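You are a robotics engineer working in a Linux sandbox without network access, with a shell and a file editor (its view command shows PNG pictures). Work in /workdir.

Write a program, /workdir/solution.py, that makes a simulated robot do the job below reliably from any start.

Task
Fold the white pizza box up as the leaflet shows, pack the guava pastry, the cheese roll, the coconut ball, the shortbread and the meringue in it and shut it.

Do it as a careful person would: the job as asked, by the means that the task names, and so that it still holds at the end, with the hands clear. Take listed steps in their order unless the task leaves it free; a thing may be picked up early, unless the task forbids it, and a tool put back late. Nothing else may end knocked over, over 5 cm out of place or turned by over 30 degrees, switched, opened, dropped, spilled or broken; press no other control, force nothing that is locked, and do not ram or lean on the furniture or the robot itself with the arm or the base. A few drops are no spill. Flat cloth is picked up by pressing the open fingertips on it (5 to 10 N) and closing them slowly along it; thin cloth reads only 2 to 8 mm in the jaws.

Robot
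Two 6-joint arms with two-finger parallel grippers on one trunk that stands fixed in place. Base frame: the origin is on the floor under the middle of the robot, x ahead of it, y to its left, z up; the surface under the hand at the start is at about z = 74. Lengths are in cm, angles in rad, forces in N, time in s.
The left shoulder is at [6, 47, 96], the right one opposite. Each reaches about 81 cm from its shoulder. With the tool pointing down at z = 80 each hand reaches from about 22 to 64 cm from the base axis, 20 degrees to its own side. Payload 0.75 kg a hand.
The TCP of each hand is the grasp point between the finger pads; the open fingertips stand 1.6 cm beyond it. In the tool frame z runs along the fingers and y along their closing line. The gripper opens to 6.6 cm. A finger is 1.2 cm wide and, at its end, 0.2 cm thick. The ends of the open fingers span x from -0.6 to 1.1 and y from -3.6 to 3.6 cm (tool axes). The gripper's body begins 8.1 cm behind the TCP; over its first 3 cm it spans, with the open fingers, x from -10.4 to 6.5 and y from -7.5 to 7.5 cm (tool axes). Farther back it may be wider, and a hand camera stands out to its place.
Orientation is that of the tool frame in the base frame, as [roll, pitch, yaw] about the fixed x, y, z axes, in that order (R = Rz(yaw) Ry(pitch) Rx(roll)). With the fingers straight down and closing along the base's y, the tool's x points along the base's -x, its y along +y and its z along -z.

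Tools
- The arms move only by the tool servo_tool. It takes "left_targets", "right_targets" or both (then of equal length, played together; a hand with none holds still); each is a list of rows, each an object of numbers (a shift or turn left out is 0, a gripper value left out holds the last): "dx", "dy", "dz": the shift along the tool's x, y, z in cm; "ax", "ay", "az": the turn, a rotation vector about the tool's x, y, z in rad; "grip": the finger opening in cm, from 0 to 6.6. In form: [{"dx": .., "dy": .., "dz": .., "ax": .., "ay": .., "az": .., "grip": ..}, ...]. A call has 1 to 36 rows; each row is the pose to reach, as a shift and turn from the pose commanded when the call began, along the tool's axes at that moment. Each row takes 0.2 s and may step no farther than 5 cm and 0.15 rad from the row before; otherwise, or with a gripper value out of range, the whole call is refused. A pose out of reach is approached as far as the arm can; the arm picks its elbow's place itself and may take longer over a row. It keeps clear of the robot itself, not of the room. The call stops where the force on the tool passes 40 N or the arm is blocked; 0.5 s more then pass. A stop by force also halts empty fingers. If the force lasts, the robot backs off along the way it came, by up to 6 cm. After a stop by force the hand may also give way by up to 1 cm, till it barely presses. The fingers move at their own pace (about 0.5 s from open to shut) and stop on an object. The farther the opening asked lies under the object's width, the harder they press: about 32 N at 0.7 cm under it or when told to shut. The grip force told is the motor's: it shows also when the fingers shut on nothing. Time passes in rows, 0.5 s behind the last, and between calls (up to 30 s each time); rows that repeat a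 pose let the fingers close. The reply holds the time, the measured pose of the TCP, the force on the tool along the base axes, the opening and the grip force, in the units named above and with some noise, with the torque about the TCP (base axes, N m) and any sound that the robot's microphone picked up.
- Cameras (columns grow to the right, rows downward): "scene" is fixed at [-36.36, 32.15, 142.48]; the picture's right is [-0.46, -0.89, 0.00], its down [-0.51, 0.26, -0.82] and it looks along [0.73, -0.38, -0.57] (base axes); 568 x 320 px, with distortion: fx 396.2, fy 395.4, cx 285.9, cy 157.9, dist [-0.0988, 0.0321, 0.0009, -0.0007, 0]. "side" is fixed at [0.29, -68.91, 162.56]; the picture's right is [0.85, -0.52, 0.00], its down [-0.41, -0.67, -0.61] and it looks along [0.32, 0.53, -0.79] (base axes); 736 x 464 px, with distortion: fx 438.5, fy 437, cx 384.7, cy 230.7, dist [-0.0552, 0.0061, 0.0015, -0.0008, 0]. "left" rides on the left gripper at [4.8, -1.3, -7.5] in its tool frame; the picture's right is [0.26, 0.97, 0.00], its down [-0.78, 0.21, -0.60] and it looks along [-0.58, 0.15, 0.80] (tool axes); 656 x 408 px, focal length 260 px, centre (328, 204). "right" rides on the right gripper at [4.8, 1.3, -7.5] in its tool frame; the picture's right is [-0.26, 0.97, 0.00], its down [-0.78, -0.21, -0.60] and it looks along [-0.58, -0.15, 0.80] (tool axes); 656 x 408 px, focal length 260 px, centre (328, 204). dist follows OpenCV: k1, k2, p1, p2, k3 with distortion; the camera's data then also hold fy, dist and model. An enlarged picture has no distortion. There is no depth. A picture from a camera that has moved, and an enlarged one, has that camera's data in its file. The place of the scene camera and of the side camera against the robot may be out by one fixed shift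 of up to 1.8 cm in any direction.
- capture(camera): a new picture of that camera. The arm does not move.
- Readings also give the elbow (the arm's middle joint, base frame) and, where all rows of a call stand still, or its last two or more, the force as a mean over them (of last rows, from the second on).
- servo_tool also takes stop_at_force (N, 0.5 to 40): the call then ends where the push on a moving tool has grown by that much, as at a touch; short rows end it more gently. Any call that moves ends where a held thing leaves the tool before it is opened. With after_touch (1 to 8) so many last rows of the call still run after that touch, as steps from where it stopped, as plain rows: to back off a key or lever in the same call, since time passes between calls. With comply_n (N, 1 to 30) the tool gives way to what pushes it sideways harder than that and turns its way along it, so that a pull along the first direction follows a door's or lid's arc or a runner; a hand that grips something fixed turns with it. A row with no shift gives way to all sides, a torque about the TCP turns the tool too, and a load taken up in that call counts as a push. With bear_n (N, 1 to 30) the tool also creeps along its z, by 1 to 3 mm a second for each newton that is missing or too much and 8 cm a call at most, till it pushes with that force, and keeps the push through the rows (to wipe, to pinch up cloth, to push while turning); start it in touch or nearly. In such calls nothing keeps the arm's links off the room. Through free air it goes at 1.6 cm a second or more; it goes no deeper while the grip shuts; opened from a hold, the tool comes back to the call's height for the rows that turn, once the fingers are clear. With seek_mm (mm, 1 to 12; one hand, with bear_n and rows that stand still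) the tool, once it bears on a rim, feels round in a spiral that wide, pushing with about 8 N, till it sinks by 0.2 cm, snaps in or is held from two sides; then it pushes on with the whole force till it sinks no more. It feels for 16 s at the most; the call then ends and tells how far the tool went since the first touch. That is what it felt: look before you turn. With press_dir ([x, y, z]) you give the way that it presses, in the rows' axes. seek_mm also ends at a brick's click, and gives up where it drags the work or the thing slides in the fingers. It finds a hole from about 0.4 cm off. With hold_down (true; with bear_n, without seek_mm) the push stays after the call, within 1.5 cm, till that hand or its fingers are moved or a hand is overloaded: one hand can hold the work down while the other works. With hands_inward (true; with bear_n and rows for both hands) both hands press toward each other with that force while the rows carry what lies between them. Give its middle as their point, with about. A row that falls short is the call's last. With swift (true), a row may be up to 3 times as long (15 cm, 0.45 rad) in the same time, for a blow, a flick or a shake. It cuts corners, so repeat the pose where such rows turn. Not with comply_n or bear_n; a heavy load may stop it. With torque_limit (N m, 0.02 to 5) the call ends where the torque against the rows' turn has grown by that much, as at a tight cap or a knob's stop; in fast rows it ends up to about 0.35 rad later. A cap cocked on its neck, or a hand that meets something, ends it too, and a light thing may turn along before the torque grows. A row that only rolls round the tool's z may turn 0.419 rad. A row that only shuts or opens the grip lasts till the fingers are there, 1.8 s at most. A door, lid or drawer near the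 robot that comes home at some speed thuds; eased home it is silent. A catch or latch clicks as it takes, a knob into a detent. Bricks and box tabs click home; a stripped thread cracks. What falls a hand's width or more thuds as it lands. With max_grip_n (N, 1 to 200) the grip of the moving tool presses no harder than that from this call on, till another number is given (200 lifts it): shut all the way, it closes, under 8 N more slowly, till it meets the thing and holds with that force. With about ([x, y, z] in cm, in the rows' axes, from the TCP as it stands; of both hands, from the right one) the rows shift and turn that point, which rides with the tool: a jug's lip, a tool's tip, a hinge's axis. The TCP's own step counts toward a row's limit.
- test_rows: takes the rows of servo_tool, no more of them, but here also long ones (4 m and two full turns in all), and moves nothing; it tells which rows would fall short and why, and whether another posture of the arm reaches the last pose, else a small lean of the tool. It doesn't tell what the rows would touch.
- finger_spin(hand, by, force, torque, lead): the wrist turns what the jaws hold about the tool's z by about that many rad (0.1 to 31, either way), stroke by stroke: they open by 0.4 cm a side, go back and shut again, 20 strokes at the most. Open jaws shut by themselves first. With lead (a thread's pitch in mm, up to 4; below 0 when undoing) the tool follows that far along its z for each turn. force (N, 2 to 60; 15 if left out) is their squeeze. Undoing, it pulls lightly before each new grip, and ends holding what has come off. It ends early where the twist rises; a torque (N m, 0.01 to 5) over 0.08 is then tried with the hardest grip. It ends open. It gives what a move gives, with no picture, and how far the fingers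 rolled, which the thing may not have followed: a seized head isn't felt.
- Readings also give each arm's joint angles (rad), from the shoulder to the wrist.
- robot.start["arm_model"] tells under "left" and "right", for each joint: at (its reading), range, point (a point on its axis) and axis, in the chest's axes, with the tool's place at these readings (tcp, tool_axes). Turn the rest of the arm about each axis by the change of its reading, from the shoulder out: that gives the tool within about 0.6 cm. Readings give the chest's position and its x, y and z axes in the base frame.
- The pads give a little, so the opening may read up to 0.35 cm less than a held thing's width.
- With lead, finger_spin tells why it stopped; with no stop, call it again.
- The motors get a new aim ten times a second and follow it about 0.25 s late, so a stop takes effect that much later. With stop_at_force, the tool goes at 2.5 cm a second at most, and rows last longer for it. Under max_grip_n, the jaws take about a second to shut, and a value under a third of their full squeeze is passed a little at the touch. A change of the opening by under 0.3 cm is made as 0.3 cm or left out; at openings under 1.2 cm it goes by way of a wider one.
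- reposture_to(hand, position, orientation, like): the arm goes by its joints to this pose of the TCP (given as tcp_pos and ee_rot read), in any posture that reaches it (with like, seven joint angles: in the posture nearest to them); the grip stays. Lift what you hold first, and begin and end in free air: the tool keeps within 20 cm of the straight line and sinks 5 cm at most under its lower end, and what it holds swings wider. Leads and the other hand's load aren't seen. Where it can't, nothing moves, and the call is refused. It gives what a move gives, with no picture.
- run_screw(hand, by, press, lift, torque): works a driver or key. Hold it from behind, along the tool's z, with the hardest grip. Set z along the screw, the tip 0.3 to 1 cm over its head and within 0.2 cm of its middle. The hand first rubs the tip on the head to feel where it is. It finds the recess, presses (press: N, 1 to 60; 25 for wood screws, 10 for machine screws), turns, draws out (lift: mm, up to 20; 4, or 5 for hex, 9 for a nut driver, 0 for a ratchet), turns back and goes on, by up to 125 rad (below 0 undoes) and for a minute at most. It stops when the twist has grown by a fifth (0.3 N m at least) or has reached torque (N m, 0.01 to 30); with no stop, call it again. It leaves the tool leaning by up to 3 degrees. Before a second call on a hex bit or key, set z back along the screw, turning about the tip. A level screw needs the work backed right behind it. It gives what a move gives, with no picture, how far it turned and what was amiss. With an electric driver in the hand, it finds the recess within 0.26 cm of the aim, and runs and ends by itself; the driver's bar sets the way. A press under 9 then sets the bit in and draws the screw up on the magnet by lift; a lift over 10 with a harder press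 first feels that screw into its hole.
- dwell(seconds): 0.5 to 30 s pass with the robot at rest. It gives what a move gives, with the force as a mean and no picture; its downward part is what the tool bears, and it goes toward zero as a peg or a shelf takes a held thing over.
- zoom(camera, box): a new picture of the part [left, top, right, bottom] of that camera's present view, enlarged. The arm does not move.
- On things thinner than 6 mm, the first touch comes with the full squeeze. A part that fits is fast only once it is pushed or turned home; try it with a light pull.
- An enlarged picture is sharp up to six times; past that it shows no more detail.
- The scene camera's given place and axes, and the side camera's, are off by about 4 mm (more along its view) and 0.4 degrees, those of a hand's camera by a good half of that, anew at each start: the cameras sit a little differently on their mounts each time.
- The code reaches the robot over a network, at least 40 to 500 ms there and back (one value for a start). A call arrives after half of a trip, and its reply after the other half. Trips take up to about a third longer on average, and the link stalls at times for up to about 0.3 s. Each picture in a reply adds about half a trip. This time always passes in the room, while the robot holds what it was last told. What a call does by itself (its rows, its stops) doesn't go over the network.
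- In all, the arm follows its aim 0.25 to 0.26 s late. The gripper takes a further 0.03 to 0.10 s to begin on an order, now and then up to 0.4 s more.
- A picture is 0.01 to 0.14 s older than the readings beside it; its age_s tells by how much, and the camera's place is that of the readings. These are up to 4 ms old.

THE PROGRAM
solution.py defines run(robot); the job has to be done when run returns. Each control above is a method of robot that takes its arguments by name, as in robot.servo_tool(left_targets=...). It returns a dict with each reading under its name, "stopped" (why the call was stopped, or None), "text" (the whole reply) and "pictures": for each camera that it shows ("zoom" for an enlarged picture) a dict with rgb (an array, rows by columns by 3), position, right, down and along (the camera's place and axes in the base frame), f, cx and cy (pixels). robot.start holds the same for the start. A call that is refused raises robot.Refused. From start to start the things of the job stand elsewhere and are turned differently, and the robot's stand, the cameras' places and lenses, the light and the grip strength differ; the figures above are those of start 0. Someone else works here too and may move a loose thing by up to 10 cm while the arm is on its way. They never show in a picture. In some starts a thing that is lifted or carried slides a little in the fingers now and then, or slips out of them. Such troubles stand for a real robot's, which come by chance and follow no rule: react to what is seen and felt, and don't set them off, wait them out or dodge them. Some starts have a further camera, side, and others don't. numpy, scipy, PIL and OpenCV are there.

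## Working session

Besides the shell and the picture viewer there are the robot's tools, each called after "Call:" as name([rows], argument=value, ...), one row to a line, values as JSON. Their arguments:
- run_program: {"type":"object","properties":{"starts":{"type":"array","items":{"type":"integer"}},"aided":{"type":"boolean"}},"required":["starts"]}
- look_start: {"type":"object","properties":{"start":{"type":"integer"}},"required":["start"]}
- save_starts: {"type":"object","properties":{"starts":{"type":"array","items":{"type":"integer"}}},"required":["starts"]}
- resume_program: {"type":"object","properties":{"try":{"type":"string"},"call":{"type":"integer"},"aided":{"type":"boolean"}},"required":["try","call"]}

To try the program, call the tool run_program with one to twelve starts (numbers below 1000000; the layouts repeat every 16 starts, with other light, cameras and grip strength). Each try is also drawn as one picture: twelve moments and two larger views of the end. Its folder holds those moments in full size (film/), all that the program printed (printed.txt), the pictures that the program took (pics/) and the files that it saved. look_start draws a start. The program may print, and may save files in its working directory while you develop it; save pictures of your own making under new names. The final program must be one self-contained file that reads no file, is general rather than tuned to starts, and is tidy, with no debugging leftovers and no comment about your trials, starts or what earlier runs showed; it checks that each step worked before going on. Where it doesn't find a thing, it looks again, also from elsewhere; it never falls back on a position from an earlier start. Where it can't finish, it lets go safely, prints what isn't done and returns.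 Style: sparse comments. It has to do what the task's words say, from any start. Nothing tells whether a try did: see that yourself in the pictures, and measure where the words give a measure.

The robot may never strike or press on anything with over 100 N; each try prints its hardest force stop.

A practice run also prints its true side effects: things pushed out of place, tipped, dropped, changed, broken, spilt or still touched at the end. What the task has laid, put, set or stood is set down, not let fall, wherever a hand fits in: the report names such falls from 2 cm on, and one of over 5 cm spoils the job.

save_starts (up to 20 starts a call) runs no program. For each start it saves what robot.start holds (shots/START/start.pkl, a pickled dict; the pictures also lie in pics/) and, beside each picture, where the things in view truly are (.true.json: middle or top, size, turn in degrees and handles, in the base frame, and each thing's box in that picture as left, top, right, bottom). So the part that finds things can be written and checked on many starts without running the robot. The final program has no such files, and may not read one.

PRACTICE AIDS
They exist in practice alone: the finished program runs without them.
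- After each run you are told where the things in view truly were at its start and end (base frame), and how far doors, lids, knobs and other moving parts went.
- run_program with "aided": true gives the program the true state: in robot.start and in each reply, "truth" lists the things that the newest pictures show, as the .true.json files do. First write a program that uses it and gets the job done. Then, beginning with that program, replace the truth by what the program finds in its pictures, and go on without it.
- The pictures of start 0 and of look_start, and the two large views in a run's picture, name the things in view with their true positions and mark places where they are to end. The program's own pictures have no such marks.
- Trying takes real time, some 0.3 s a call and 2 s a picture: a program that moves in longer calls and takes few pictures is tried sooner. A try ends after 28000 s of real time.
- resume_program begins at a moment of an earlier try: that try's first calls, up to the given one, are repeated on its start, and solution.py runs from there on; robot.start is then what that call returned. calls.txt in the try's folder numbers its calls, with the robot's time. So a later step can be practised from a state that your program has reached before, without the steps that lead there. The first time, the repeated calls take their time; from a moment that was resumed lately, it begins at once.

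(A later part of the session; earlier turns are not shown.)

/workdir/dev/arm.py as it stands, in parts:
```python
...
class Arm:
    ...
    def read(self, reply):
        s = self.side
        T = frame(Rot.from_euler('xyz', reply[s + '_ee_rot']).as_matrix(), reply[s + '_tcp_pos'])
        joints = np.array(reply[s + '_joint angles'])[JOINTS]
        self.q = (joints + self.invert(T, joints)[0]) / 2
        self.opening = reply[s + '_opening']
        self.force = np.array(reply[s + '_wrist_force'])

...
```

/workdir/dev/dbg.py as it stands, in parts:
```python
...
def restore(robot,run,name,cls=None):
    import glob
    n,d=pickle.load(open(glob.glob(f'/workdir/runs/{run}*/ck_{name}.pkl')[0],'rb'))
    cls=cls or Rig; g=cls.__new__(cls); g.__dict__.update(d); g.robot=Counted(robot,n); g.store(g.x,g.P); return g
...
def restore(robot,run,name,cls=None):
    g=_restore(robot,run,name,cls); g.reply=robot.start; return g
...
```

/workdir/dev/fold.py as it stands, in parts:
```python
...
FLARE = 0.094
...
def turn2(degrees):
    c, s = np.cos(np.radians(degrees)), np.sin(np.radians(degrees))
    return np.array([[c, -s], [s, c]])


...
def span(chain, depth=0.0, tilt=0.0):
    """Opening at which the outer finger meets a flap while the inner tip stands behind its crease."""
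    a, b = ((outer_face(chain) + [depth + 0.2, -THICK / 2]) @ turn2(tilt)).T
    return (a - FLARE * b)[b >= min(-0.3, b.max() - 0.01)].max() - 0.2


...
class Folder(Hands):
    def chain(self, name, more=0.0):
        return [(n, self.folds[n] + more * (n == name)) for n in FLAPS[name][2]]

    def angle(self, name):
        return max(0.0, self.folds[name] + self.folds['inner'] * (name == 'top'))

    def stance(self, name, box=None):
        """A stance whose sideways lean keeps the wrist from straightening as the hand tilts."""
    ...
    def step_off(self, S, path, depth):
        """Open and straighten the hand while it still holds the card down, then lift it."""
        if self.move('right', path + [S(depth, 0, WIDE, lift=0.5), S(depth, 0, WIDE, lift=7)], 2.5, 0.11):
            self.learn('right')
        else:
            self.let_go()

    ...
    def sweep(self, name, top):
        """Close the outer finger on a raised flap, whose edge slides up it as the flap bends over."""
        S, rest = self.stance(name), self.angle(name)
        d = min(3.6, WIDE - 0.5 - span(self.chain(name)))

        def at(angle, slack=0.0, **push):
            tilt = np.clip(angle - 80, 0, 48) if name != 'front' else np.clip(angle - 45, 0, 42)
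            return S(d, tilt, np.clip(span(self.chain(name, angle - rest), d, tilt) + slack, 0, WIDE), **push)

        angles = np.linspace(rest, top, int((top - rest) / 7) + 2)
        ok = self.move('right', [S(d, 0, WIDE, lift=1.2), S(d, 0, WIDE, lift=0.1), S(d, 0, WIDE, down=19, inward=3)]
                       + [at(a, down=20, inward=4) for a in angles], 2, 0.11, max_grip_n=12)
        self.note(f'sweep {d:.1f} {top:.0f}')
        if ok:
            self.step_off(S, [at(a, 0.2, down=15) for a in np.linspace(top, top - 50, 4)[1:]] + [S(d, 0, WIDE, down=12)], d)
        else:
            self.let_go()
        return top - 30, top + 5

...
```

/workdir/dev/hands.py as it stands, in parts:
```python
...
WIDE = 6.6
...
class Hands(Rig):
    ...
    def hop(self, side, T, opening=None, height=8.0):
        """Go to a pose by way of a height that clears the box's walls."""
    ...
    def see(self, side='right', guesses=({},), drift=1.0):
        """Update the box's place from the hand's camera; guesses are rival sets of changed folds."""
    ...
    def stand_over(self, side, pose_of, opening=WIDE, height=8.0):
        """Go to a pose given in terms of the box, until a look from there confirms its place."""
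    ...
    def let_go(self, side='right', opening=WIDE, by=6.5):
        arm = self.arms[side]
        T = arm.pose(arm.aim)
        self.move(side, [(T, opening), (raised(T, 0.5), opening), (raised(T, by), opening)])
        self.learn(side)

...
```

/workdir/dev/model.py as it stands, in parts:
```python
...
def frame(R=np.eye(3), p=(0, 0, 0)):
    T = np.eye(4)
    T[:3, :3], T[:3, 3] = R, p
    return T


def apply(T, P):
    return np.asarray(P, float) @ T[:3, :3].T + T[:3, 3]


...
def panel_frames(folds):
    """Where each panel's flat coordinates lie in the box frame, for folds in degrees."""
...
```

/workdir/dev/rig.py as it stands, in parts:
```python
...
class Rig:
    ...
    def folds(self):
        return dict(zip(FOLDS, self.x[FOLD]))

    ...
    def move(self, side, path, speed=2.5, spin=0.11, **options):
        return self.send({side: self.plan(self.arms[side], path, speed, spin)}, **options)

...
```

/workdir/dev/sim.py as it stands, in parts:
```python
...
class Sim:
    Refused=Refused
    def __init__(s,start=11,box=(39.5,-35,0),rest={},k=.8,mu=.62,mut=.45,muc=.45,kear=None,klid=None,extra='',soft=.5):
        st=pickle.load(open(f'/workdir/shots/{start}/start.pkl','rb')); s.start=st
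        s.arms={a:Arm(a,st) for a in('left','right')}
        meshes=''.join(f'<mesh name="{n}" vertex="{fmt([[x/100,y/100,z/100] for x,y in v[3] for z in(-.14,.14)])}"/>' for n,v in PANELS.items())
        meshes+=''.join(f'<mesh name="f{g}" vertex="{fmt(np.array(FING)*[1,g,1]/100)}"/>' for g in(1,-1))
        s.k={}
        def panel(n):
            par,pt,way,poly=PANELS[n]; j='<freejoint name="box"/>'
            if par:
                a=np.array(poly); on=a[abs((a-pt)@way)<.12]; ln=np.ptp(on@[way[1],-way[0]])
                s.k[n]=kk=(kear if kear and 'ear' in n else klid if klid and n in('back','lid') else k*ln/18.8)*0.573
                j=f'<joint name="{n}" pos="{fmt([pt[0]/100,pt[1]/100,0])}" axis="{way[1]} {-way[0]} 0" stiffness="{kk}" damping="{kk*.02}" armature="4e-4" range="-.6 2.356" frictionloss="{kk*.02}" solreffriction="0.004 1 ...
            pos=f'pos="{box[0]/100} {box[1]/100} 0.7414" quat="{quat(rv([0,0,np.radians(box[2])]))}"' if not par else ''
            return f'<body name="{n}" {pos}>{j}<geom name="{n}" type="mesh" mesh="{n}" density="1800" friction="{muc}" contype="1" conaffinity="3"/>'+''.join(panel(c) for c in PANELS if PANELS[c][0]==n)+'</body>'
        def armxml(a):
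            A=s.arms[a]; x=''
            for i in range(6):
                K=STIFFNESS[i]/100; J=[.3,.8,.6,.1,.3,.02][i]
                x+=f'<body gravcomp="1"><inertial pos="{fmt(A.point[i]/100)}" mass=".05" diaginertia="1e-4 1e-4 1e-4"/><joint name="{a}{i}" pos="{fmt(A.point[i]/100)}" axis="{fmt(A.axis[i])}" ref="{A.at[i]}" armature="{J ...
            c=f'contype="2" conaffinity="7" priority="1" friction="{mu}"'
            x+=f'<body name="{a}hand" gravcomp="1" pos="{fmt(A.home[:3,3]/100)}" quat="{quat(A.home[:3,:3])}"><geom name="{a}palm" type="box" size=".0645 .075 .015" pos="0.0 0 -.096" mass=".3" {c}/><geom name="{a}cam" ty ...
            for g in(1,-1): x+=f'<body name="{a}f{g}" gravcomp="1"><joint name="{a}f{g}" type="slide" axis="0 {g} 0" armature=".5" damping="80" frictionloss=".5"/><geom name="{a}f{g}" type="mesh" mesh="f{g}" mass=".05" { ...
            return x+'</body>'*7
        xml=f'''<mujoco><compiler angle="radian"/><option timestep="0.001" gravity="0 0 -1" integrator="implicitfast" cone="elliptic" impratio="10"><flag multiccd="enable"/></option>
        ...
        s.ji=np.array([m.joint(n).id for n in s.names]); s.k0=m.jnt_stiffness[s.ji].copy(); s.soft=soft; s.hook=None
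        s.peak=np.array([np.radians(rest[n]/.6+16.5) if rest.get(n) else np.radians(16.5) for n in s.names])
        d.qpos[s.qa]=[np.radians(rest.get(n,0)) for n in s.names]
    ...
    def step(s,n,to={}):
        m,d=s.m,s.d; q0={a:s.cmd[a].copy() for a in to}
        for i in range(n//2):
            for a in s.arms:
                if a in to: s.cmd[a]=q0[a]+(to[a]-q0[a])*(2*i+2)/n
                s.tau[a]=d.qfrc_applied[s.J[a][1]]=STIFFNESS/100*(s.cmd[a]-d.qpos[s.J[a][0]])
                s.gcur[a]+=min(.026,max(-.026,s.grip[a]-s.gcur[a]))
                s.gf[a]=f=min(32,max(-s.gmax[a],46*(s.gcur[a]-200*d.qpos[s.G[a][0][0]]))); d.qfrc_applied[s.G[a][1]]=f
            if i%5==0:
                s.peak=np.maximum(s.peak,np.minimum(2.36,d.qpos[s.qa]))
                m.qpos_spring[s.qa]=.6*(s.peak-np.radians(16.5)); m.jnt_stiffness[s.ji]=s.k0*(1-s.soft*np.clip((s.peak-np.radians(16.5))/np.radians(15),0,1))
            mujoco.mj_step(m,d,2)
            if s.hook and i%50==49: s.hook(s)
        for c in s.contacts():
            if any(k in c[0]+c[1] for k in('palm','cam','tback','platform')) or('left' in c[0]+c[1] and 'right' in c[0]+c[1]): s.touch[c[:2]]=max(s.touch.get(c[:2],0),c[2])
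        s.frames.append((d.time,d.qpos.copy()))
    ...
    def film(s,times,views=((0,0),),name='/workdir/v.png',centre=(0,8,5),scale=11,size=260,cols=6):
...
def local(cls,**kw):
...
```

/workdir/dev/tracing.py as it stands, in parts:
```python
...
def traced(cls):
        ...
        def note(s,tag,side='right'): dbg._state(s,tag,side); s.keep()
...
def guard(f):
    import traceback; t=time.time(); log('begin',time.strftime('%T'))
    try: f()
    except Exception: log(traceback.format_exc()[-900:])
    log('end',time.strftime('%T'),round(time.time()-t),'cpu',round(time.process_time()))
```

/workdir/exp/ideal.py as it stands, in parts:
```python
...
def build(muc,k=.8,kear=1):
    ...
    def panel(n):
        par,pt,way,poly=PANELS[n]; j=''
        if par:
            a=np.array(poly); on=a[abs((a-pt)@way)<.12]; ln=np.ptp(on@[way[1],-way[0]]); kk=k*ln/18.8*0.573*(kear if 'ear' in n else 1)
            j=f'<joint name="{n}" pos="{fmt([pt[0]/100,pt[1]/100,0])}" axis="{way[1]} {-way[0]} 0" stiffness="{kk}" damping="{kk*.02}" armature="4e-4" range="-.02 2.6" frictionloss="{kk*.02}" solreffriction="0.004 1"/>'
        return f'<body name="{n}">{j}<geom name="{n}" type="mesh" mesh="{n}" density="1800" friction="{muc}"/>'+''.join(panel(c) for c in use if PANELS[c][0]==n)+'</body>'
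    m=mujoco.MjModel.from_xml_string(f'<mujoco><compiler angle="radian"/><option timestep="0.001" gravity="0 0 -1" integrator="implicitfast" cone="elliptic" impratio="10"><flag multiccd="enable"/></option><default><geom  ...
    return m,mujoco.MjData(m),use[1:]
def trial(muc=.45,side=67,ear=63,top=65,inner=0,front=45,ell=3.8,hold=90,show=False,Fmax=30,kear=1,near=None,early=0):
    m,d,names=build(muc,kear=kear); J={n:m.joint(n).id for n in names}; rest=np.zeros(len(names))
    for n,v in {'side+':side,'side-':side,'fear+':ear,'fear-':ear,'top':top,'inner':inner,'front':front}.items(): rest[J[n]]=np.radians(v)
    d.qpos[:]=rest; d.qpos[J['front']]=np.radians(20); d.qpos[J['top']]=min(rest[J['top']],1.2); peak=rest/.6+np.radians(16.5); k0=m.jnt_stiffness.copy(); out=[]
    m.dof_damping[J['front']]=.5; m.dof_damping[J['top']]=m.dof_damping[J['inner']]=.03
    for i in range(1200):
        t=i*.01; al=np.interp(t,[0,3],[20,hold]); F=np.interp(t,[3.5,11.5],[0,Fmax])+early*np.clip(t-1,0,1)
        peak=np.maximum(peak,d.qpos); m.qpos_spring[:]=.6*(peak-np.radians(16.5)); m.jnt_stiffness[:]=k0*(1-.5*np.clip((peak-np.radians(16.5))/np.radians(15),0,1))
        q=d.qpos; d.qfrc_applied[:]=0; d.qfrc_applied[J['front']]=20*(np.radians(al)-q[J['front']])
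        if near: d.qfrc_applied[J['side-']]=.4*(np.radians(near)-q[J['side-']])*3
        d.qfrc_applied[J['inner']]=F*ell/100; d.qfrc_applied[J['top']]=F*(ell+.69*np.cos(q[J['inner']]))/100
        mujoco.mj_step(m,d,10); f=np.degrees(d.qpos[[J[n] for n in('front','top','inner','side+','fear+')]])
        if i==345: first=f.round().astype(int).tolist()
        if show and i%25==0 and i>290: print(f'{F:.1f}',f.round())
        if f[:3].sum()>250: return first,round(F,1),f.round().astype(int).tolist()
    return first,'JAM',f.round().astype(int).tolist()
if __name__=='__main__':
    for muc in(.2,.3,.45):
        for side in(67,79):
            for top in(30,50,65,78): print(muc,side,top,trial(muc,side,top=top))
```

```bash
cd /workdir; grep -h "sweep\|deep" runs/0{1,2}*/log.txt | grep -E "side[+-]=1[2-9][0-9]|'side[+-]': 1[2-9][0-9]" | cut -c1-230 | tail -30; grep -n "" runs/029_start8/log.txt | grep -n "done\|---\|shifted" | cut -c1-200 | head -20
```

```text
sweep 2.5 140 #35 t62 tips [ 8.93 -0.32  0.31] [ 9.95 -0.31  1.33] err [ 0.3 -0.3 -0.2] F [ 8.  2. 19.] w 1.44 0.1 box (34.8, -25.1, -11, 74.1, 0) {'side+': 132.5, 'fear+': -1.3, 'bear+': -1.2, 'front': 0.3, 'side-': 0.3} 
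sweep 4.3 164 #39 t73 tips [ 7.58 -0.35  0.72] [ 8.73 -0.36  1.92] err [ 0.9 -0.4  0.5] F [ 9.  0. 25.] w 1.66 10.6 box (34.2, -25.0, -11, 74.1, 0) {'side+': 143.9, 'fear+': -14.3, 'bear+': -14.4, 'front': 0.4, 'side-': 0.3, 'fear
sweep 2.6 140 #39 t79 r (8.7 -0.1 0.5) (9.7 -0.1 1.7) e(0.0 0.0 0.0) F(0 -1 3) w1.51/2 box(33.4 -25.4 -12.0 0.0 0.0) side+=136 fear+=-4 bear+=-4 stopped in row 25 (right hand): the held thing left the tool; the commanded pose is n
sweep 2.2 140 #58 t119 r (-10.0 0.0 1.4) (-9.2 0.0 0.4) e(-0.3 0.0 -0.1) F(-9 -0 23) w1.26/0 box(42.4 -28.9 1.0 0.0 0.0) side-=136 fear-=-4 bear-=-4 side+=70
sweep 2.5 140 #38 t87 r (8.5 -0.1 0.3) (9.4 -0.1 1.5) e(-0.1 -0.1 -0.1) F(4 -1 20) w1.50/1 box(36.3 -29.3 0.0 0.0 0.0) side+=136 fear+=-4 bear+=-4
sweep 2.9 140 #63 t139 r (-9.6 0.1 1.7) (-8.6 0.1 0.4) e(-0.3 0.1 -0.1) F(-9 -1 24) w1.63/0 box(45.1 -29.7 -2.0 0.0 0.0) side-=139 fear-=-8 bear-=-8 side+=70
13:13:--- side+
15:15:shifted   #16 t36 r (2.5 3.4 6.5) (2.6 -3.2 6.4) e(-0.4 0.1 -0.3) F(-0 1 -4) w6.60/0 box(42.2 -29.3 2.0 0.0 0.0) 
39:39:done      #40 t91 r (9.7 0.2 7.3) (16.3 0.4 7.3) e(0.1 0.2 0.1) F(1 1 -4) w6.59/0 box(35.8 -29.3 -1.0 0.0 0.0) side+=71
40:40:--- side-
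42:42:shifted   #45 t101 r (8.0 -3.0 7.6) (14.6 -3.0 7.6) e(-0.2 -0.0 -0.2) F(1 1 -4) w6.60/0 box(41.8 -29.5 0.0 0.1 0.0) side+=71
62:62:done      #65 t142 r (-15.4 0.2 7.3) (-8.8 0.1 7.3) e(-0.0 -0.0 -0.0) F(0 -1 -4) w6.60/0 box(45.7 -29.8 -2.0 0.0 0.0) side-=71 side+=70
63:63:--- fear+
67:67:done      #70 t157 r (8.0 12.0 7.2) (9.1 5.5 6.7) e(-0.1 -0.4 -0.6) F(1 0 -4) w6.60/0 box(45.9 -29.9 -2.0 0.0 0.0) fear+=63 side+=66 side-=71
68:68:--- fear-
72:72:done      #75 t170 r (-8.1 12.5 8.2) (-9.3 6.0 7.6) e(0.1 0.1 0.3) F(1 0 -4) w6.58/0 box(45.6 -30.1 -2.0 0.0 0.0) fear-=66 side-=69 fear+=63 side+=66
73:73:--- bear-
77:77:done      #80 t182 r (-9.5 -6.3 7.6) (-8.2 -12.8 8.1) e(-0.1 0.3 0.2) F(-0 1 -4) w6.60/0 box(45.4 -29.4 -3.0 0.0 0.0) bear-=62 side-=68 fear-=65 side+=66
78:78:--- bear+
82:82:done      #85 t194 r (9.6 -5.7 6.8) (8.5 -12.2 7.4) e(-0.0 0.1 -0.5) F(2 1 -4) w6.56/0 box(45.5 -29.1 -3.0 0.1 0.0) bear+=66 side+=64 bear-=62 fear+=62 side-=68
83:83:--- inner
114:114:done      #117 t268 r (-0.0 19.2 7.3) (-0.1 12.7 7.3) e(0.1 -0.1 0.0) F(1 1 -4) w6.58/0 box(45.0 -34.2 1.0 0.1 0.0) top=70 fear+=63 fear-=66 side+=64 side-=68 bear+=65
```

```bash
cd /workdir; sed -i 's/range="-.6 2.356"/range="-.6 2.9"/; s/np.minimum(2.36,d.qpos\[s.qa\])/d.qpos[s.qa]/' dev/sim.py; cat > exp/crush.py <<'EOF'
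from fold import *
class Crush(Folder):
    def crush(self,name,tops=(140,150,160,170),P=24):
        S, rest = self.stance(name), self.angle(name)
        d = min(4.3, WIDE - 0.35 - span(self.chain(name)))
        def at(angle, slack=0.0, **push):
            tilt = np.clip(angle - 80, 0, 48)
            return S(d, tilt, np.clip(span(self.chain(name, angle - rest), d, tilt) + slack, 0, WIDE), **push)
        angles = np.linspace(rest, 130, 8)
        ok = self.move('right', [S(d, 0, WIDE, lift=1.2), S(d, 0, WIDE, lift=0.1), S(d, 0, WIDE, down=19, inward=3)]
                       + [at(a, down=20, inward=4) for a in angles], 2, 0.11, max_grip_n=200)
        self.note(f'sweep {d:.1f}')
        for top in tops:
            ok=ok and self.move('right',[at(top-5,down=P,inward=4,share=.5),at(top,down=P,inward=4,share=1)],1,0.11)
            self.note(f'{top}')
        if ok:
            self.step_off(S, [at(a, 0.2, down=15) for a in (150,130,110,90)] + [S(d, 0, WIDE, down=12)], d)
        else:
            self.let_go()
        self.note('up')
EOF
cat > exp/t7.py <<'EOF'
import sys; sys.path[:0]=['/workdir/dev']
import dbg,sim,time
from tracing import *
from crush import *
s,g=sim.local(traced(Crush),box=(36,-29,0),rest={'side+':70})
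g.stand_over('right',lambda:g.stance('side+')(3,0,WIDE,lift=7)[0]); T0=s.d.time
g.crush('side+'); print(s.touch)
s.film(list(np.linspace(T0+2,s.d.time,12)),views=((90,0),),centre=(9,0,5),scale=15,size=300,cols=4)
EOF
cd exp; python t7.py | cut -c1-200
cat > ../solution.py <<'EOF'
import sys; sys.path[:0]=['/workdir/dev','/workdir/exp']
from tracing import *
from crush import *
def run(robot):
    g=restore(robot,'029_start8','40',traced(Crush))
    def go():
        g.crush('side+')
        g.see('right',[{'side+':a} for a in (70,80)])
        g.crush('side+',P=30,tops=(150,170,180))
    guard(go)
EOF
```

```text
sweep 4.3 #2 t10 r (6.5 0.0 0.5) (8.8 0.0 3.0) e(-0.3 0.0 -0.0) F(5 2 28) w3.37/0 box(36.0 -29.0 0.0 0.0 0.0) side+=132 fear+=-2 bear+=-3
140       #3 t11 r (6.7 0.0 0.5) (8.7 0.0 2.7) e(-0.0 0.0 0.1) F(7 2 31) w2.96/9 box(36.0 -29.0 0.0 0.0 0.0) side+=136 fear+=-8 bear+=-8
150       #4 t12 r (7.0 0.0 0.8) (8.6 0.0 2.6) e(0.3 0.0 0.4) F(9 1 31) w2.46/12 box(36.0 -29.0 -0.0 0.0 0.0) side+=137 fear+=-10 bear+=-10
160       #5 t13 r (7.4 0.0 1.1) (8.6 0.0 2.6) e(0.7 0.0 0.7) F(10 0 33) w1.92/14 box(36.0 -29.0 -0.0 0.0 0.0) side+=138 fear+=-11 bear+=-14
170       #6 t14 r (7.7 0.0 1.5) (8.6 0.0 2.5) e(1.1 0.0 1.1) F(11 -0 37) w1.26/15 box(36.0 -29.0 -0.0 0.0 0.0) side+=140 fear+=-24 bear+=-28
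up        #7 t20 r (6.9 0.0 7.4) (13.5 0.0 7.4) e(0.0 0.0 0.2) F(-4 -1 -6) w6.60/0 box(35.4 -29.1 0.3 0.0 0.0) side+=75
{}
```

Call:
resume_program(try="029_start8", call=40, aided=true)

```text
start 8: the program ran to its end; ended at 132 s after 12 calls; force stops 0; side effects: none; picture: runs/032_start8/film.png
truly, at the start (base frame, cm): white pizza box middle [43.4, -13.2, 74.1], turned -178.0 degrees; guava pastry middle [43.5, 31.8, 75.4], turned 164.0 degrees; white pizza box inside top [43.4, -13.4, 74.3], turned -178.0 degrees; cheese roll middle [35.3, 33.9, 75.5], turned 164.0 degrees; coconut ball middle [40.5, 23.6, 75.8], turned 159.0 degrees; shortbread middle [31.5, 23.7, 75.3], turned 159.0 degrees; meringue middle [37.4, 15.5, 75.9], turned 161.0 degrees; white pizza box right front ear middle [29.4, -1.5, 74.1], turned to -0.0 degrees (shut 90.0, open 0.0); white pizza box front wall middle [43.0, -1.1, 74.1], turned to -0.0 degrees (shut 90.0, open 0.0); white pizza box right side middle [29.9, -13.7, 74.1], turned to 0.0 degrees (shut 90.0, open 0.0); white pizza box wall top middle [42.9, 1.6, 74.1], turned to -0.0 degrees (shut 90.0, open 0.0); white pizza box inner wall middle [42.8, 4.3, 74.1], turned to 0.0 degrees (shut 90.0, open 0.0); white pizza box right back ear middle [30.3, -25.7, 74.1], turned to 0.0 degrees (shut 90.0, open 0.0); white pizza box back wall middle [43.9, -25.3, 74.1], turned to -0.0 degrees (shut 90.0, open 0.0); white pizza box left front ear middle [56.5, -0.5, 74.1], turned to -0.0 degrees (shut 90.0, open 0.0); white pizza box left side middle [57.0, -12.7, 74.1], turned to 0.0 degrees (shut 90.0, open 0.0)
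truly, at the end (base frame, cm): white pizza box middle [34.3, -28.9, 74.1], turned 180.0 degrees; guava pastry middle [43.5, 31.8, 75.4], turned 164.0 degrees; white pizza box inside top [34.3, -29.1, 74.3], turned 180.0 degrees; cheese roll middle [35.3, 33.9, 75.5], turned 164.0 degrees; coconut ball middle [40.5, 23.6, 75.8], turned 159.0 degrees; shortbread middle [31.5, 23.7, 75.3], turned 159.0 degrees; meringue middle [37.4, 15.5, 75.9], turned 161.0 degrees; white pizza box left side middle [47.6, -29.0, 75.2], turned to 26.9 degrees (shut 90.0, open 0.0); white pizza box left front ear middle [47.7, -16.8, 75.2], turned to -1.9 degrees (shut 90.0, open 0.0); white pizza box left back ear middle [47.5, -41.1, 75.1], turned to -2.0 degrees (shut 90.0, open 0.0); white pizza box front wall middle [34.4, -16.9, 74.2], turned to 0.4 degrees (shut 90.0, open 0.0); white pizza box back wall middle [34.2, -41.0, 74.2], turned to 0.0 degrees (shut 90.0, open 0.0); white pizza box wall top middle [34.4, -14.1, 74.2], turned to -0.0 degrees (shut 90.0, open 0.0); white pizza box inner wall middle [34.5, -11.4, 74.2], turned to -0.0 degrees (shut 90.0, open 0.0); white pizza box right side middle [20.7, -28.8, 74.2], turned to 0.2 degrees (shut 90.0, open 0.0); white pizza box left lid wing middle [46.7, -53.0, 74.2], turned to 0.3 degrees (shut 90.0, open 0.0)
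truly, parts that move: white pizza box right front ear turns from 90 (shut) to 0 (open) degrees: -0 at the start, -0.1 to 0.2 on the way, 0 at the end; white pizza box front wall turns from 90 (shut) to 0 (open) degrees: -0 at the start, -1.1 to 0.6 on the way, 0.4 at the end; white pizza box right side turns from 90 (shut) to 0 (open) degrees: 0 at the start, 0 to 0.2 on the way, 0.2 at the end; white pizza box wall top turns from 90 (shut) to 0 (open) degrees: -0 at the start, -0.2 to -0 on the way, -0 at the end; white pizza box inner wall turns from 90 (shut) to 0 (open) degrees: 0 at the start, -0.2 to 0 on the way, -0 at the end; white pizza box right back ear turns from 90 (shut) to 0 (open) degrees: 0 at the start, 0 to 1.1 on the way, 1.1 at the end; white pizza box back wall turns from 90 (shut) to 0 (open) degrees: -0 at the start, -0 to 3.1 on the way, 0 at the end; white pizza box left front ear turns from 90 (shut) to 0 (open) degrees: -0 at the start, -15.7 to 0.2 on the way, -1.9 at the end
```

```bash
cd /workdir; cut -c1-250 runs/032_start8/log.txt
```

```text
begin 08:49:15
sweep 4.3 #41 t98 r (6.6 -0.1 0.3) (8.8 -0.2 2.8) e(-0.3 -0.2 -0.2) F(3 1 18) w3.31/0 box(35.8 -29.3 -1.0 0.0 0.0) side+=134
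140       #42 t101 r (6.6 -0.2 0.4) (8.5 -0.2 2.5) e(0.0 0.0 0.0) F(0 0 4) w2.85/2 box(35.8 -29.3 -1.0 0.0 0.0) side+=140 fear+=-16 bear+=-16 stopped in row 3 (right hand): the held thing left the tool; the commanded pose is now the measured one
150       #42 t101 r (6.6 -0.2 0.4) (8.5 -0.2 2.5) e(0.0 0.0 0.0) F(0 0 4) w2.85/2 box(35.8 -29.3 -1.0 0.0 0.0) side+=140 fear+=-16 bear+=-16 stopped in row 3 (right hand): the held thing left the tool; the commanded pose is now the measured one
160       #42 t101 r (6.6 -0.2 0.4) (8.5 -0.2 2.5) e(0.0 0.0 0.0) F(0 0 4) w2.85/2 box(35.8 -29.3 -1.0 0.0 0.0) side+=140 fear+=-16 bear+=-16 stopped in row 3 (right hand): the held thing left the tool; the commanded pose is now the measured one
170       #42 t101 r (6.6 -0.2 0.4) (8.5 -0.2 2.5) e(0.0 0.0 0.0) F(0 0 4) w2.85/2 box(35.8 -29.3 -1.0 0.0 0.0) side+=140 fear+=-16 bear+=-16 stopped in row 3 (right hand): the held thing left the tool; the commanded pose is now the measured one
up        #43 t103 r (5.4 -0.1 5.5) (9.8 -0.2 10.5) e(0.1 0.0 0.0) F(4 4 -5) w6.60/0 box(34.7 -29.2 0.0 4.7 11.0) side+=79 fear+=-8 bear+=-8 back=3
   NO r #44 n51 s0.06 u2 at(36.1 -29.1 -1.4) off(1.4 0.1 -1.4) back=0!3 side+=69!79 fear+=0!-8 bear+=0!-8
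   NO r #44 n54 s0.06 u2 at(36.1 -29.1 -1.5) off(1.4 0.1 -1.5) back=0!3 side+=69!79 fear+=0!-8 bear+=0!-8
   NO r #44 n73 s0.06 u3 at(54.5 -14.6 16.8) off(19.8 14.6 16.8) back=0!3 side+=70!79 fear+=0!-8 bear+=0!-8
   ok r #46 n348 s0.93 u2 at(33.7 -28.2 0.7) off(-1.1 0.7 0.7) side+=78 fear+=0!-8 bear+=0!-8
sweep 4.3 #48 t121 r (6.7 -0.1 0.3) (8.9 -0.1 2.8) e(-0.1 -0.1 -0.2) F(3 1 22) w3.27/0 box(34.6 -28.8 -1.0 0.0 0.0) side+=28 bear+=-2
150       #49 t122 r (6.8 -0.0 0.3) (8.0 -0.0 1.6) e(-0.2 -0.0 -0.4) F(5 2 29) w1.77/0 box(34.6 -28.8 0.0 0.0 0.0) side+=29 bear+=-2
170       #50 t124 r (6.8 -0.1 0.3) (7.4 -0.1 0.9) e(-0.0 -0.1 -0.3) F(6 -1 29) w0.81/0 box(34.7 -28.9 -1.0 0.0 0.0) side+=29 fear+=-2 bear+=-2
180       #51 t126 r (6.8 -0.2 0.3) (6.8 -0.2 0.3) e(0.0 -0.2 -0.3) F(8 1 33) w0.00/19 box(34.7 -29.0 0.0 0.0 0.0) side+=29 fear+=-2 bear+=-2
up        #52 t132 r (6.5 0.2 6.9) (13.1 0.2 6.7) e(-0.4 0.2 -0.5) F(0 1 -3) w6.60/0 box(34.3 -28.9 0.0 0.0 0.0) side+=27
end 08:50:32 77 cpu 4
```

```bash
cd /workdir
python - <<'EOF'
s=open('/workdir/dev/sim.py').read()
s=s.replace("""frictionloss="{kk*.02}" solreffriction="0.004 1"/>'
            pos""","""frictionloss="{kk*.026}" solreffriction="0.003 1" solimpfriction=".999 .999 .001"/>'
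            pos""")
s=s.replace('damping="{kk*.02}" armature="4e-4"','damping="{kk*.012}" armature="4e-4"')
s=s.replace("s.peak=np.array([np.radians(rest[n]/.6+16.5) if rest.get(n) else np.radians(16.5) for n in s.names])","s.peak=np.array([np.radians((peaks.get(n) or (rest[n]+7.5)/.57) if rest.get(n) else 16.5) for n in s.names])")
s=s.replace("extra='',soft=.5)","extra='',soft=.5,peaks={})")
s=s.replace("m.qpos_spring[s.qa]=.6*(s.peak-np.radians(16.5)); m.jnt_stiffness[s.ji]=s.k0*(1-s.soft*np.clip((s.peak-np.radians(16.5))/np.radians(15),0,1))","m.qpos_spring[s.qa]=r=.53*(s.peak-np.radians(16.5)); m.jnt_stiffness[s.ji]=s.k0*np.radians(16.5)/(s.peak-r)")
open('/workdir/dev/sim.py','w').write(s)
s=open('/workdir/exp/ideal.py').read()
s=s.replace('frictionloss="{kk*.02}" solreffriction="0.004 1"','frictionloss="{kk*.026}" solreffriction="0.003 1" solimpfriction=".999 .999 .001"').replace('damping="{kk*.02}"','damping="{kk*.012}"')
s=s.replace("peak=rest/.6+np.radians(16.5);","peak=np.maximum(np.radians(16.5),(rest+np.radians(7.5))/.57); peak[[J['side+'],J['side-']]]=np.radians(speak or (side+7.5)/.57);")
s=s.replace("early=0)","early=0,speak=None)")
s=s.replace("m.qpos_spring[:]=.6*(peak-np.radians(16.5)); m.jnt_stiffness[:]=k0*(1-.5*np.clip((peak-np.radians(16.5))/np.radians(15),0,1))","m.qpos_spring[:]=r=.53*(peak-np.radians(16.5)); m.jnt_stiffness[:]=k0*np.radians(16.5)/(peak-r)")
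s=s.replace("m.dof_damping[J['top']]=m.dof_damping[J['inner']]=.03","m.dof_damping[J['top']]=m.dof_damping[J['inner']]=.02").replace("round(F,1)","float(round(F,1))").replace("min(rest[J['top']],1.2)","rest[J['top']]")
s=s[:s.index("if __name__")]+"""if __name__=='__main__':
    print('calib',[trial(muc,66,64,top=78,speak=138)[0] for muc in (.2,.3,.45,.6)])
    for muc in(.3,.45,.6):
        for side,sp in((66,138),(72,148),(78,148)):
            for top in(50,72): print(muc,side,top,trial(muc,side,top=top,speak=sp))
"""
open('/workdir/exp/ideal.py','w').write(s)
EOF
cd exp; python ideal.py
```

```text
calib [[89, 61, -1, 67, 112], [89, 62, -1, 68, 112], [89, 63, -1, 68, 113], [89, 64, -1, 68, 114]]
0.3 66 50 ([89, 43, 0, 65, 102], 'JAM', [88, 80, 21, 92, 123])
0.3 66 72 ([89, 58, -1, 67, 110], 'JAM', [88, 87, 12, 92, 124])
0.3 72 50 ([89, 43, 0, 69, 101], 6.5, [89, 99, 63, 90, 89])
0.3 72 72 ([89, 60, 0, 70, 109], 29.0, [90, 81, 102, 90, 89])
0.3 78 50 ([89, 43, 0, 69, 101], 6.4, [89, 100, 61, 90, 89])
0.3 78 72 ([89, 60, 0, 70, 109], 28.6, [90, 80, 101, 91, 90])
0.45 66 50 ([89, 43, 0, 63, 103], 'JAM', [88, 84, 14, 92, 136])
0.45 66 72 ([89, 59, 0, 68, 111], 'JAM', [88, 88, 9, 92, 132])
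0.45 72 50 ([89, 43, 0, 67, 102], 'JAM', [89, 74, 30, 92, 119])
0.45 72 72 ([89, 60, 0, 69, 111], 'JAM', [88, 86, 13, 92, 124])
0.45 78 50 ([89, 43, 0, 67, 102], 'JAM', [89, 72, 32, 92, 118])
0.45 78 72 ([89, 60, 0, 70, 111], 'JAM', [88, 86, 13, 92, 123])
0.6 66 50 ([89, 42, 0, 62, 103], 'JAM', [88, 82, 12, 89, 143])
0.6 66 72 ([89, 60, 0, 68, 111], 'JAM', [88, 88, 9, 92, 138])
0.6 72 50 ([89, 43, 0, 65, 102], 'JAM', [88, 83, 15, 92, 131])
0.6 72 72 ([89, 61, 0, 69, 112], 'JAM', [88, 87, 10, 92, 132])
0.6 78 50 ([89, 43, 0, 66, 102], 'JAM', [88, 83, 16, 92, 128])
0.6 78 72 ([89, 61, 0, 70, 111], 'JAM', [88, 87, 10, 92, 130])
```

```bash
cd /workdir/exp; python - <<'EOF'
from ideal import *
for muc in(.3,.45,.6):
    for side,sp in((80,155),(84,162),(88,170)):
        print(muc,side,[trial(muc,side,top=top,speak=sp)[1:] if top>60 else trial(muc,side,top=top,speak=sp)[1] for top in(30,50,72)])
EOF
```

```text
0.3 80 [6.5, 6.2, (6.2, [89, 100, 61, 91, 90])]
0.3 84 [6.3, 6.2, (6.2, [90, 100, 61, 90, 90])]
0.3 88 [6.2, 6.2, (6.2, [90, 100, 61, 90, 90])]
0.45 80 [7.4, 18.8, ('JAM', [89, 79, 24, 92, 116])]
0.45 84 [6.7, 6.3, ('JAM', [91, 54, 67, 92, 106])]
0.45 88 [6.3, 6.3, (6.2, [89, 100, 61, 91, 89])]
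0.6 80 ['JAM', 'JAM', ('JAM', [88, 86, 12, 92, 125])]
0.6 84 ['JAM', 'JAM', ('JAM', [88, 86, 13, 92, 124])]
0.6 88 [7.3, 12.9, ('JAM', [89, 74, 32, 92, 114])]
```

```bash
cd /workdir/exp; cat > roll4.py <<'EOF'
import sys; sys.path[:0]=['/workdir/dev']
from fold import *
class Roller(Folder):
    def roll_pose(self,B,front,top,inner,ell,down,slack=0.0,lift=0.0,inward=0.0,X=0.0,tmax=50):
        F=panel_frames({'front':front,'top':top,'inner':inner})
        tip=apply(F['inner'],[X,15.14+ell,-THICK/2])+lift*UP
        t=np.interp(front+top+inner,[135,180,250],[tmax,15,0])
        R=rv([-np.radians(t),0,0]); a=R@[0,1,0]; b=R@UP
        pts=np.vstack([apply(F['front'],[[X,y,-.14] for y in np.linspace(9.65,14.45,40)]),apply(F['top'],[[X,14.45,-.14],[X,15.14,-.14]])])-tip
        bb=pts@b; aa=(pts@a-FLARE*np.maximum(bb,0))[bb>min(-.1,bb.max()-.01)]
        w=min(WIDE,aa.max()+slack); force=B[:3,:3]@(-down*UP-[0,inward,0])
        return B@frame(R@DOWN,tip+a*(w/2+.1)),w,np.r_[force,np.cross(B[:3,:3]@(-a*w/2),force)]
    def roll(self,ell=3.6,after=lambda:None):
        B=self.box(); f0,t0,i0=(self.folds[n] for n in('front','top','inner'))
        P=lambda f,t,i,down,**k:self.roll_pose(B,f,t,i,ell,down,**k)
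        first=P(f0,t0,i0,0,slack=1.5,lift=0)
        out=frame(p=B[:3,:3]@[0,1.2,.6])@first[0]
        self.hop('right',out,first[1],12)
        self.note('near')
        keys=[(f0,t0,i0,0,1.5),(55,76,2,2,1),(70,80,4,3,.2),(85,82,6,4,0),(91,84,8,5,0),(91,88,14,6,0),(91,90,30,8,0),(91,90,55,8,0),(90,90,75,6,0),(90,90,90,2,-.3)]
        for p,q in zip(keys,keys[1:]):
            ok=self.move('right',[P(*v[:4],slack=v[4]) for v in np.linspace(p,q,4)[1:]],1,.1,max_grip_n=200)
            self.note(' '.join(f'{v:.0f}' for v in q[:3])); after()
            if not ok: break
if __name__=='__main__':
    import sim
    from tracing import *
    for muc in map(float,sys.argv[1:]):
        s,g=sim.local(traced(Roller),box=(44,-36,2),rest={'side+':66,'side-':69,'fear+':65,'fear-':68,'bear+':62,'bear-':62,'front':45,'top':65},peaks={'side+':139,'side-':139,'top':150,'front':90},muc=muc)
        s.step(300); g.see(); g.roll(); T=s.d.time
    s.film(np.linspace(T-14,T,12),centre=(0,10,5),scale=15,size=300,cols=4)
EOF
python roll4.py .2 .45 | cut -c1-220
```

```text
near      #1 t3 r (-0.2 16.3 4.1) (-0.1 13.2 7.8) e(-0.1 -0.2 -0.2) F(-14 -14 5) w4.81/0 box(44.0 -36.0 2.0 0.0 0.0) front=42 top=65 side+=66 side-=69 fear+=64 fear-=68 bear+=62 bear-=62
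55 76 2   #2 t5 r (0.1 13.5 3.2) (0.0 9.9 7.3) e(0.0 0.3 0.1) F(13 15 -3) w5.46/0 box(44.0 -36.5 2.1 0.0 0.0) front=45 top=81 side+=66 side-=69 fear+=73 fear-=71 bear+=62 bear-=62
70 80 4   #3 t6 r (-0.0 11.8 3.9) (-0.0 7.9 6.6) e(-0.0 0.3 -0.0) F(12 11 -2) w4.76/0 box(44.0 -37.5 2.2 0.0 0.0) front=50 top=90 inner=3 side+=67 side-=69 fear+=85 fear-=83 bear+=62 bear-=62
85 82 6   #4 t7 r (0.0 10.8 4.2) (0.0 6.5 5.8) e(0.0 0.6 0.2) F(11 10 1) w4.58/0 box(44.0 -37.8 2.2 0.0 0.0) front=55 top=100 inner=5 side+=73 side-=74 fear+=112 fear-=111 bear+=61 bear-=62
91 84 8   #5 t8 r (0.0 10.7 4.2) (0.0 6.2 5.3) e(0.0 0.8 0.4) F(10 10 5) w4.61/0 box(44.0 -37.8 2.2 0.0 0.0) front=56 top=106 inner=6 side+=82 side-=82 fear+=122 fear-=120 bear+=61 bear-=62
91 88 14  #6 t9 r (0.1 10.7 4.4) (0.1 6.3 5.3) e(0.1 0.9 1.0) F(4 7 16) w4.52/1 box(44.0 -37.8 2.2 0.0 0.0) front=56 top=105 inner=7 side+=82 side-=83 fear+=121 fear-=120 bear+=61 bear-=62
91 90 30  #7 t11 r (0.2 11.8 4.4) (0.2 7.8 4.9) e(0.2 1.9 1.7) F(-6 4 28) w4.04/0 box(44.1 -37.8 2.1 0.0 0.0) front=36 top=114 inner=9 side+=83 side-=84 fear+=121 fear-=121 bear+=61 bear-=61
91 90 55  #8 t12 r (0.1 10.5 2.2) (0.1 7.5 2.3) e(0.1 0.6 0.3) F(4 4 11) w3.00/0 box(44.0 -38.4 2.3 0.0 0.0) front=21 top=145 inner=12 side+=60 side-=61 fear+=111 fear-=111 bear+=61 bear-=61
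90 90 75  #9 t13 r (0.2 9.9 1.8) (0.2 7.9 1.8) e(0.2 -0.0 0.3) F(-5 -2 10) w1.91/1 box(44.1 -38.3 2.2 0.0 0.0) front=13 top=150 inner=14 side+=60 side-=61 fear+=108 fear-=108 bear+=61 bear-=61
90 90 90  #10 t14 r (0.5 9.8 1.9) (0.5 9.1 1.9) e(0.5 0.2 0.6) F(-8 -5 7) w0.68/0 box(44.1 -38.2 2.1 0.1 0.0) front=6 top=145 inner=13 side+=60 side-=61 fear+=93 fear-=93 bear+=61 bear-=61
near      #1 t3 r (-0.2 16.3 4.1) (-0.1 13.2 7.8) e(-0.1 -0.2 -0.2) F(-14 -14 5) w4.81/0 box(44.0 -36.0 2.0 0.0 0.0) front=42 top=65 side+=66 side-=69 fear+=64 fear-=68 bear+=62 bear-=62
55 76 2   #2 t5 r (0.1 13.5 3.2) (0.0 9.9 7.3) e(0.1 0.3 0.1) F(13 15 -3) w5.46/0 box(44.0 -36.4 2.1 0.0 0.0) front=45 top=80 side+=66 side-=69 fear+=72 fear-=71 bear+=62 bear-=62
70 80 4   #3 t6 r (-0.0 11.8 3.9) (0.0 7.9 6.6) e(-0.0 0.3 0.0) F(12 11 -2) w4.76/0 box(44.0 -37.4 2.2 0.0 0.0) front=50 top=89 inner=3 side+=67 side-=70 fear+=85 fear-=83 bear+=62 bear-=62
85 82 6   #4 t7 r (0.0 11.0 4.3) (0.0 6.6 5.8) e(0.0 0.7 0.3) F(11 10 2) w4.58/0 box(44.0 -37.4 2.2 0.0 0.0) front=59 top=98 inner=5 side+=73 side-=75 fear+=113 fear-=110 bear+=61 bear-=62
91 84 8   #5 t8 r (0.1 10.5 4.4) (0.1 6.0 5.5) e(0.1 0.7 0.6) F(8 8 8) w4.63/0 box(44.0 -37.4 2.2 0.0 0.0) front=65 top=100 inner=5 side+=80 side-=81 fear+=126 fear-=123 bear+=61 bear-=62
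91 88 14  #6 t9 r (0.2 10.4 4.3) (0.1 6.0 5.2) e(0.1 0.6 1.0) F(4 6 17) w4.53/2 box(44.0 -37.4 2.2 0.0 0.0) front=65 top=103 inner=5 side+=84 side-=84 fear+=130 fear-=126 bear+=61 bear-=62
91 90 30  #7 t11 r (0.4 10.3 4.6) (0.3 6.1 5.2) e(0.3 0.4 2.0) F(-8 -0 40) w4.27/9 box(44.1 -37.4 2.1 0.0 0.0) front=65 top=100 inner=9 side+=85 side-=85 fear+=131 fear-=126 bear+=61 bear-=62
91 90 55  #8 t11 r (0.4 10.2 4.8) (0.4 6.5 5.3) e(0.0 0.0 0.0) F(-1 -0 2) w3.78/0 box(44.1 -37.4 2.0 0.0 0.0) front=62 top=101 inner=7 side+=83 side-=84 fear+=126 fear-=122 bear+=61 bear-=61 force limit
```

```bash
cd /workdir; cat > exp/crush.py <<'EOF'
from fold import *
class Crush(Folder):
    def crush(self,name,tops=(148,156,164,172,178),P=16):
        S, rest = self.stance(name), self.angle(name)
        d = min(4.3, WIDE - 0.35 - span(self.chain(name)))
        def at(angle, slack=0.0, **push):
            tilt = np.clip(angle - 80, 0, 48)
            return S(d, tilt, np.clip(span(self.chain(name, angle - rest), d, tilt) + slack, 0, WIDE), **push)
        w = at(136)[1]
        outer = np.array([-d - 0.2, THICK]) + turn2(48) @ [w + 0.2, 0]
        ell = np.hypot(outer[0], outer[1] - THICK / 2)
        def flat(angle, **push):
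            tilt = np.interp(angle, [136, 150, 160, 172], [48, 25, 12, 0])
            tip = turn2(angle) @ [ell, -THICK / 2] + [0, THICK / 2] - turn2(tilt) @ [w + 0.2, 0]
            return S(-tip[0] - 0.2, tilt, w, lift=tip[1] - THICK, share=2, **push)
        angles = np.linspace(rest, 136, 8)
        ok = self.move('right', [S(d, 0, WIDE, lift=1.2), S(d, 0, WIDE, lift=0.1), S(d, 0, WIDE, down=19, inward=3)]
                       + [at(a, down=20, inward=4) for a in angles], 2, 0.11, max_grip_n=200)
        self.note(f'sweep {d:.1f} {ell:.1f}')
        for top in tops:
            ok=ok and self.move('right',[flat(top-4,down=P,inward=2),flat(top,down=P,inward=2)],1,0.11)
            self.note(f'{top}')
        if ok:
            self.step_off(S, [flat(a, down=4) for a in (170, 160, 150)] + [at(a, 0.2, down=15) for a in (136,120,105,90)] + [S(d, 0, WIDE, down=12)], d)
        else:
            self.let_go()
        self.note('up')
EOF
cd exp; python t7.py | cut -c1-200
cat > ../solution.py <<'EOF'
import sys; sys.path[:0]=['/workdir/dev','/workdir/exp']
from tracing import *
from crush import *
def run(robot):
    g=restore(robot,'029_start8','40',traced(Crush))
    def go():
        g.crush('side+')
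        g.see('right',[{'side+':a} for a in (70,80,88)])
    guard(go)
EOF
```

```text
sweep 4.3 3.4 #2 t10 r (6.7 -0.0 0.5) (8.7 0.0 2.8) e(-0.1 -0.0 0.0) F(8 3 26) w3.05/3 box(36.0 -29.0 0.0 0.0 0.0) side+=135 fear+=-6 bear+=-6
148       #3 t11 r (6.1 0.0 1.2) (8.8 0.0 2.7) e(0.5 0.0 0.4) F(1 -1 13) w3.11/6 box(36.0 -29.0 0.0 0.0 0.0) side+=135 fear+=-6 bear+=-7
156       #4 t13 r (6.0 0.0 1.6) (8.9 0.0 2.5) e(0.8 0.0 0.8) F(2 -1 16) w3.10/6 box(36.0 -29.0 0.0 0.0 0.0) side+=136 fear+=-7 bear+=-7
164       #5 t14 r (6.0 0.1 1.8) (9.1 0.0 2.3) e(1.2 0.0 1.0) F(-5 -6 26) w3.08/5 box(36.0 -29.0 0.0 0.0 0.0) side+=136 fear+=-8 bear+=-8
172       #6 t15 r (6.2 0.0 2.0) (9.2 0.0 2.1) e(1.5 0.0 1.3) F(-6 -5 29) w3.05/3 box(36.0 -29.0 0.0 0.0 0.0) side+=136 fear+=-8 bear+=-8
178       #7 t16 r (6.4 0.1 1.8) (9.4 0.1 2.0) e(1.7 0.1 1.5) F(2 -2 33) w3.07/4 box(36.0 -29.0 0.0 0.0 0.0) side+=136 fear+=-8 bear+=-8
up        #9 t26 r (6.9 0.0 7.4) (13.5 0.0 7.4) e(0.0 0.0 0.2) F(-4 -1 -6) w6.60/0 box(33.4 -29.6 2.3 0.0 0.0) side+=70
{}
```

Call:
resume_program(try="029_start8", call=40, aided=true)

```text
start 8: the program ran to its end; ended at 125 s after 11 calls; force stops 0; side effects: none; picture: runs/033_start8/film.png
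truly, at the start (base frame, cm): white pizza box middle [43.4, -13.2, 74.1], turned -178.0 degrees; guava pastry middle [43.5, 31.8, 75.4], turned 164.0 degrees; white pizza box inside top [43.4, -13.4, 74.3], turned -178.0 degrees; cheese roll middle [35.3, 33.9, 75.5], turned 164.0 degrees; coconut ball middle [40.5, 23.6, 75.8], turned 159.0 degrees; shortbread middle [31.5, 23.7, 75.3], turned 159.0 degrees; meringue middle [37.4, 15.5, 75.9], turned 161.0 degrees; white pizza box right front ear middle [29.4, -1.5, 74.1], turned to -0.0 degrees (shut 90.0, open 0.0); white pizza box front wall middle [43.0, -1.1, 74.1], turned to -0.0 degrees (shut 90.0, open 0.0); white pizza box right side middle [29.9, -13.7, 74.1], turned to 0.0 degrees (shut 90.0, open 0.0); white pizza box wall top middle [42.9, 1.6, 74.1], turned to -0.0 degrees (shut 90.0, open 0.0); white pizza box inner wall middle [42.8, 4.3, 74.1], turned to 0.0 degrees (shut 90.0, open 0.0); white pizza box right back ear middle [30.3, -25.7, 74.1], turned to 0.0 degrees (shut 90.0, open 0.0); white pizza box back wall middle [43.9, -25.3, 74.1], turned to -0.0 degrees (shut 90.0, open 0.0); white pizza box left front ear middle [56.5, -0.5, 74.1], turned to -0.0 degrees (shut 90.0, open 0.0); white pizza box left side middle [57.0, -12.7, 74.1], turned to 0.0 degrees (shut 90.0, open 0.0)
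truly, at the end (base frame, cm): white pizza box middle [31.8, -29.6, 74.1], turned -177.0 degrees; guava pastry middle [43.5, 31.8, 75.4], turned 164.0 degrees; white pizza box inside top [31.9, -29.8, 74.3], turned -177.0 degrees; cheese roll middle [35.3, 33.9, 75.5], turned 164.0 degrees; coconut ball middle [40.5, 23.6, 75.8], turned 159.0 degrees; shortbread middle [31.5, 23.7, 75.3], turned 159.0 degrees; meringue middle [37.4, 15.5, 75.9], turned 161.0 degrees; white pizza box left side middle [43.2, -29.0, 76.6], turned to 84.7 degrees (shut 90.0, open 0.0); white pizza box front wall middle [31.2, -17.6, 74.2], turned to 0.1 degrees (shut 90.0, open 0.0); white pizza box left front ear middle [42.8, -16.8, 76.5], turned to -5.8 degrees (shut 90.0, open 0.0); white pizza box back wall middle [32.5, -41.7, 74.2], turned to 0.0 degrees (shut 90.0, open 0.0); white pizza box left back ear middle [44.1, -41.0, 76.5], turned to -6.0 degrees (shut 90.0, open 0.0); white pizza box right side middle [18.3, -30.4, 74.2], turned to 0.2 degrees (shut 90.0, open 0.0); white pizza box wall top middle [31.0, -14.8, 74.2], turned to -0.0 degrees (shut 90.0, open 0.0); baking sheet middle [36.5, 25.1, 74.4], turned 159.0 degrees; white pizza box inner wall middle [30.9, -12.2, 74.2], turned to 0.0 degrees (shut 90.0, open 0.0)
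truly, parts that move: white pizza box right front ear turns from 90 (shut) to 0 (open) degrees: -0 at the start, -0 to 0.2 on the way, 0.2 at the end; white pizza box front wall turns from 90 (shut) to 0 (open) degrees: -0 at the start, -0 to 0.1 on the way, 0.1 at the end; white pizza box right side turns from 90 (shut) to 0 (open) degrees: 0 at the start, 0 to 0.2 on the way, 0.2 at the end; white pizza box wall top turns from 90 (shut) to 0 (open) degrees: -0 at the start, -0 to -0 on the way, -0 at the end; white pizza box inner wall turns from 90 (shut) to 0 (open) degrees: 0 at the start, 0 to 0 on the way, 0 at the end; white pizza box right back ear turns from 90 (shut) to 0 (open) degrees: 0 at the start, 0 to 0 on the way, 0 at the end; white pizza box back wall turns from 90 (shut) to 0 (open) degrees: -0 at the start, -0 to 0.1 on the way, 0 at the end; white pizza box left front ear turns from 90 (shut) to 0 (open) degrees: -0 at the start, -18.5 to -0 on the way, -5.8 at the end
```

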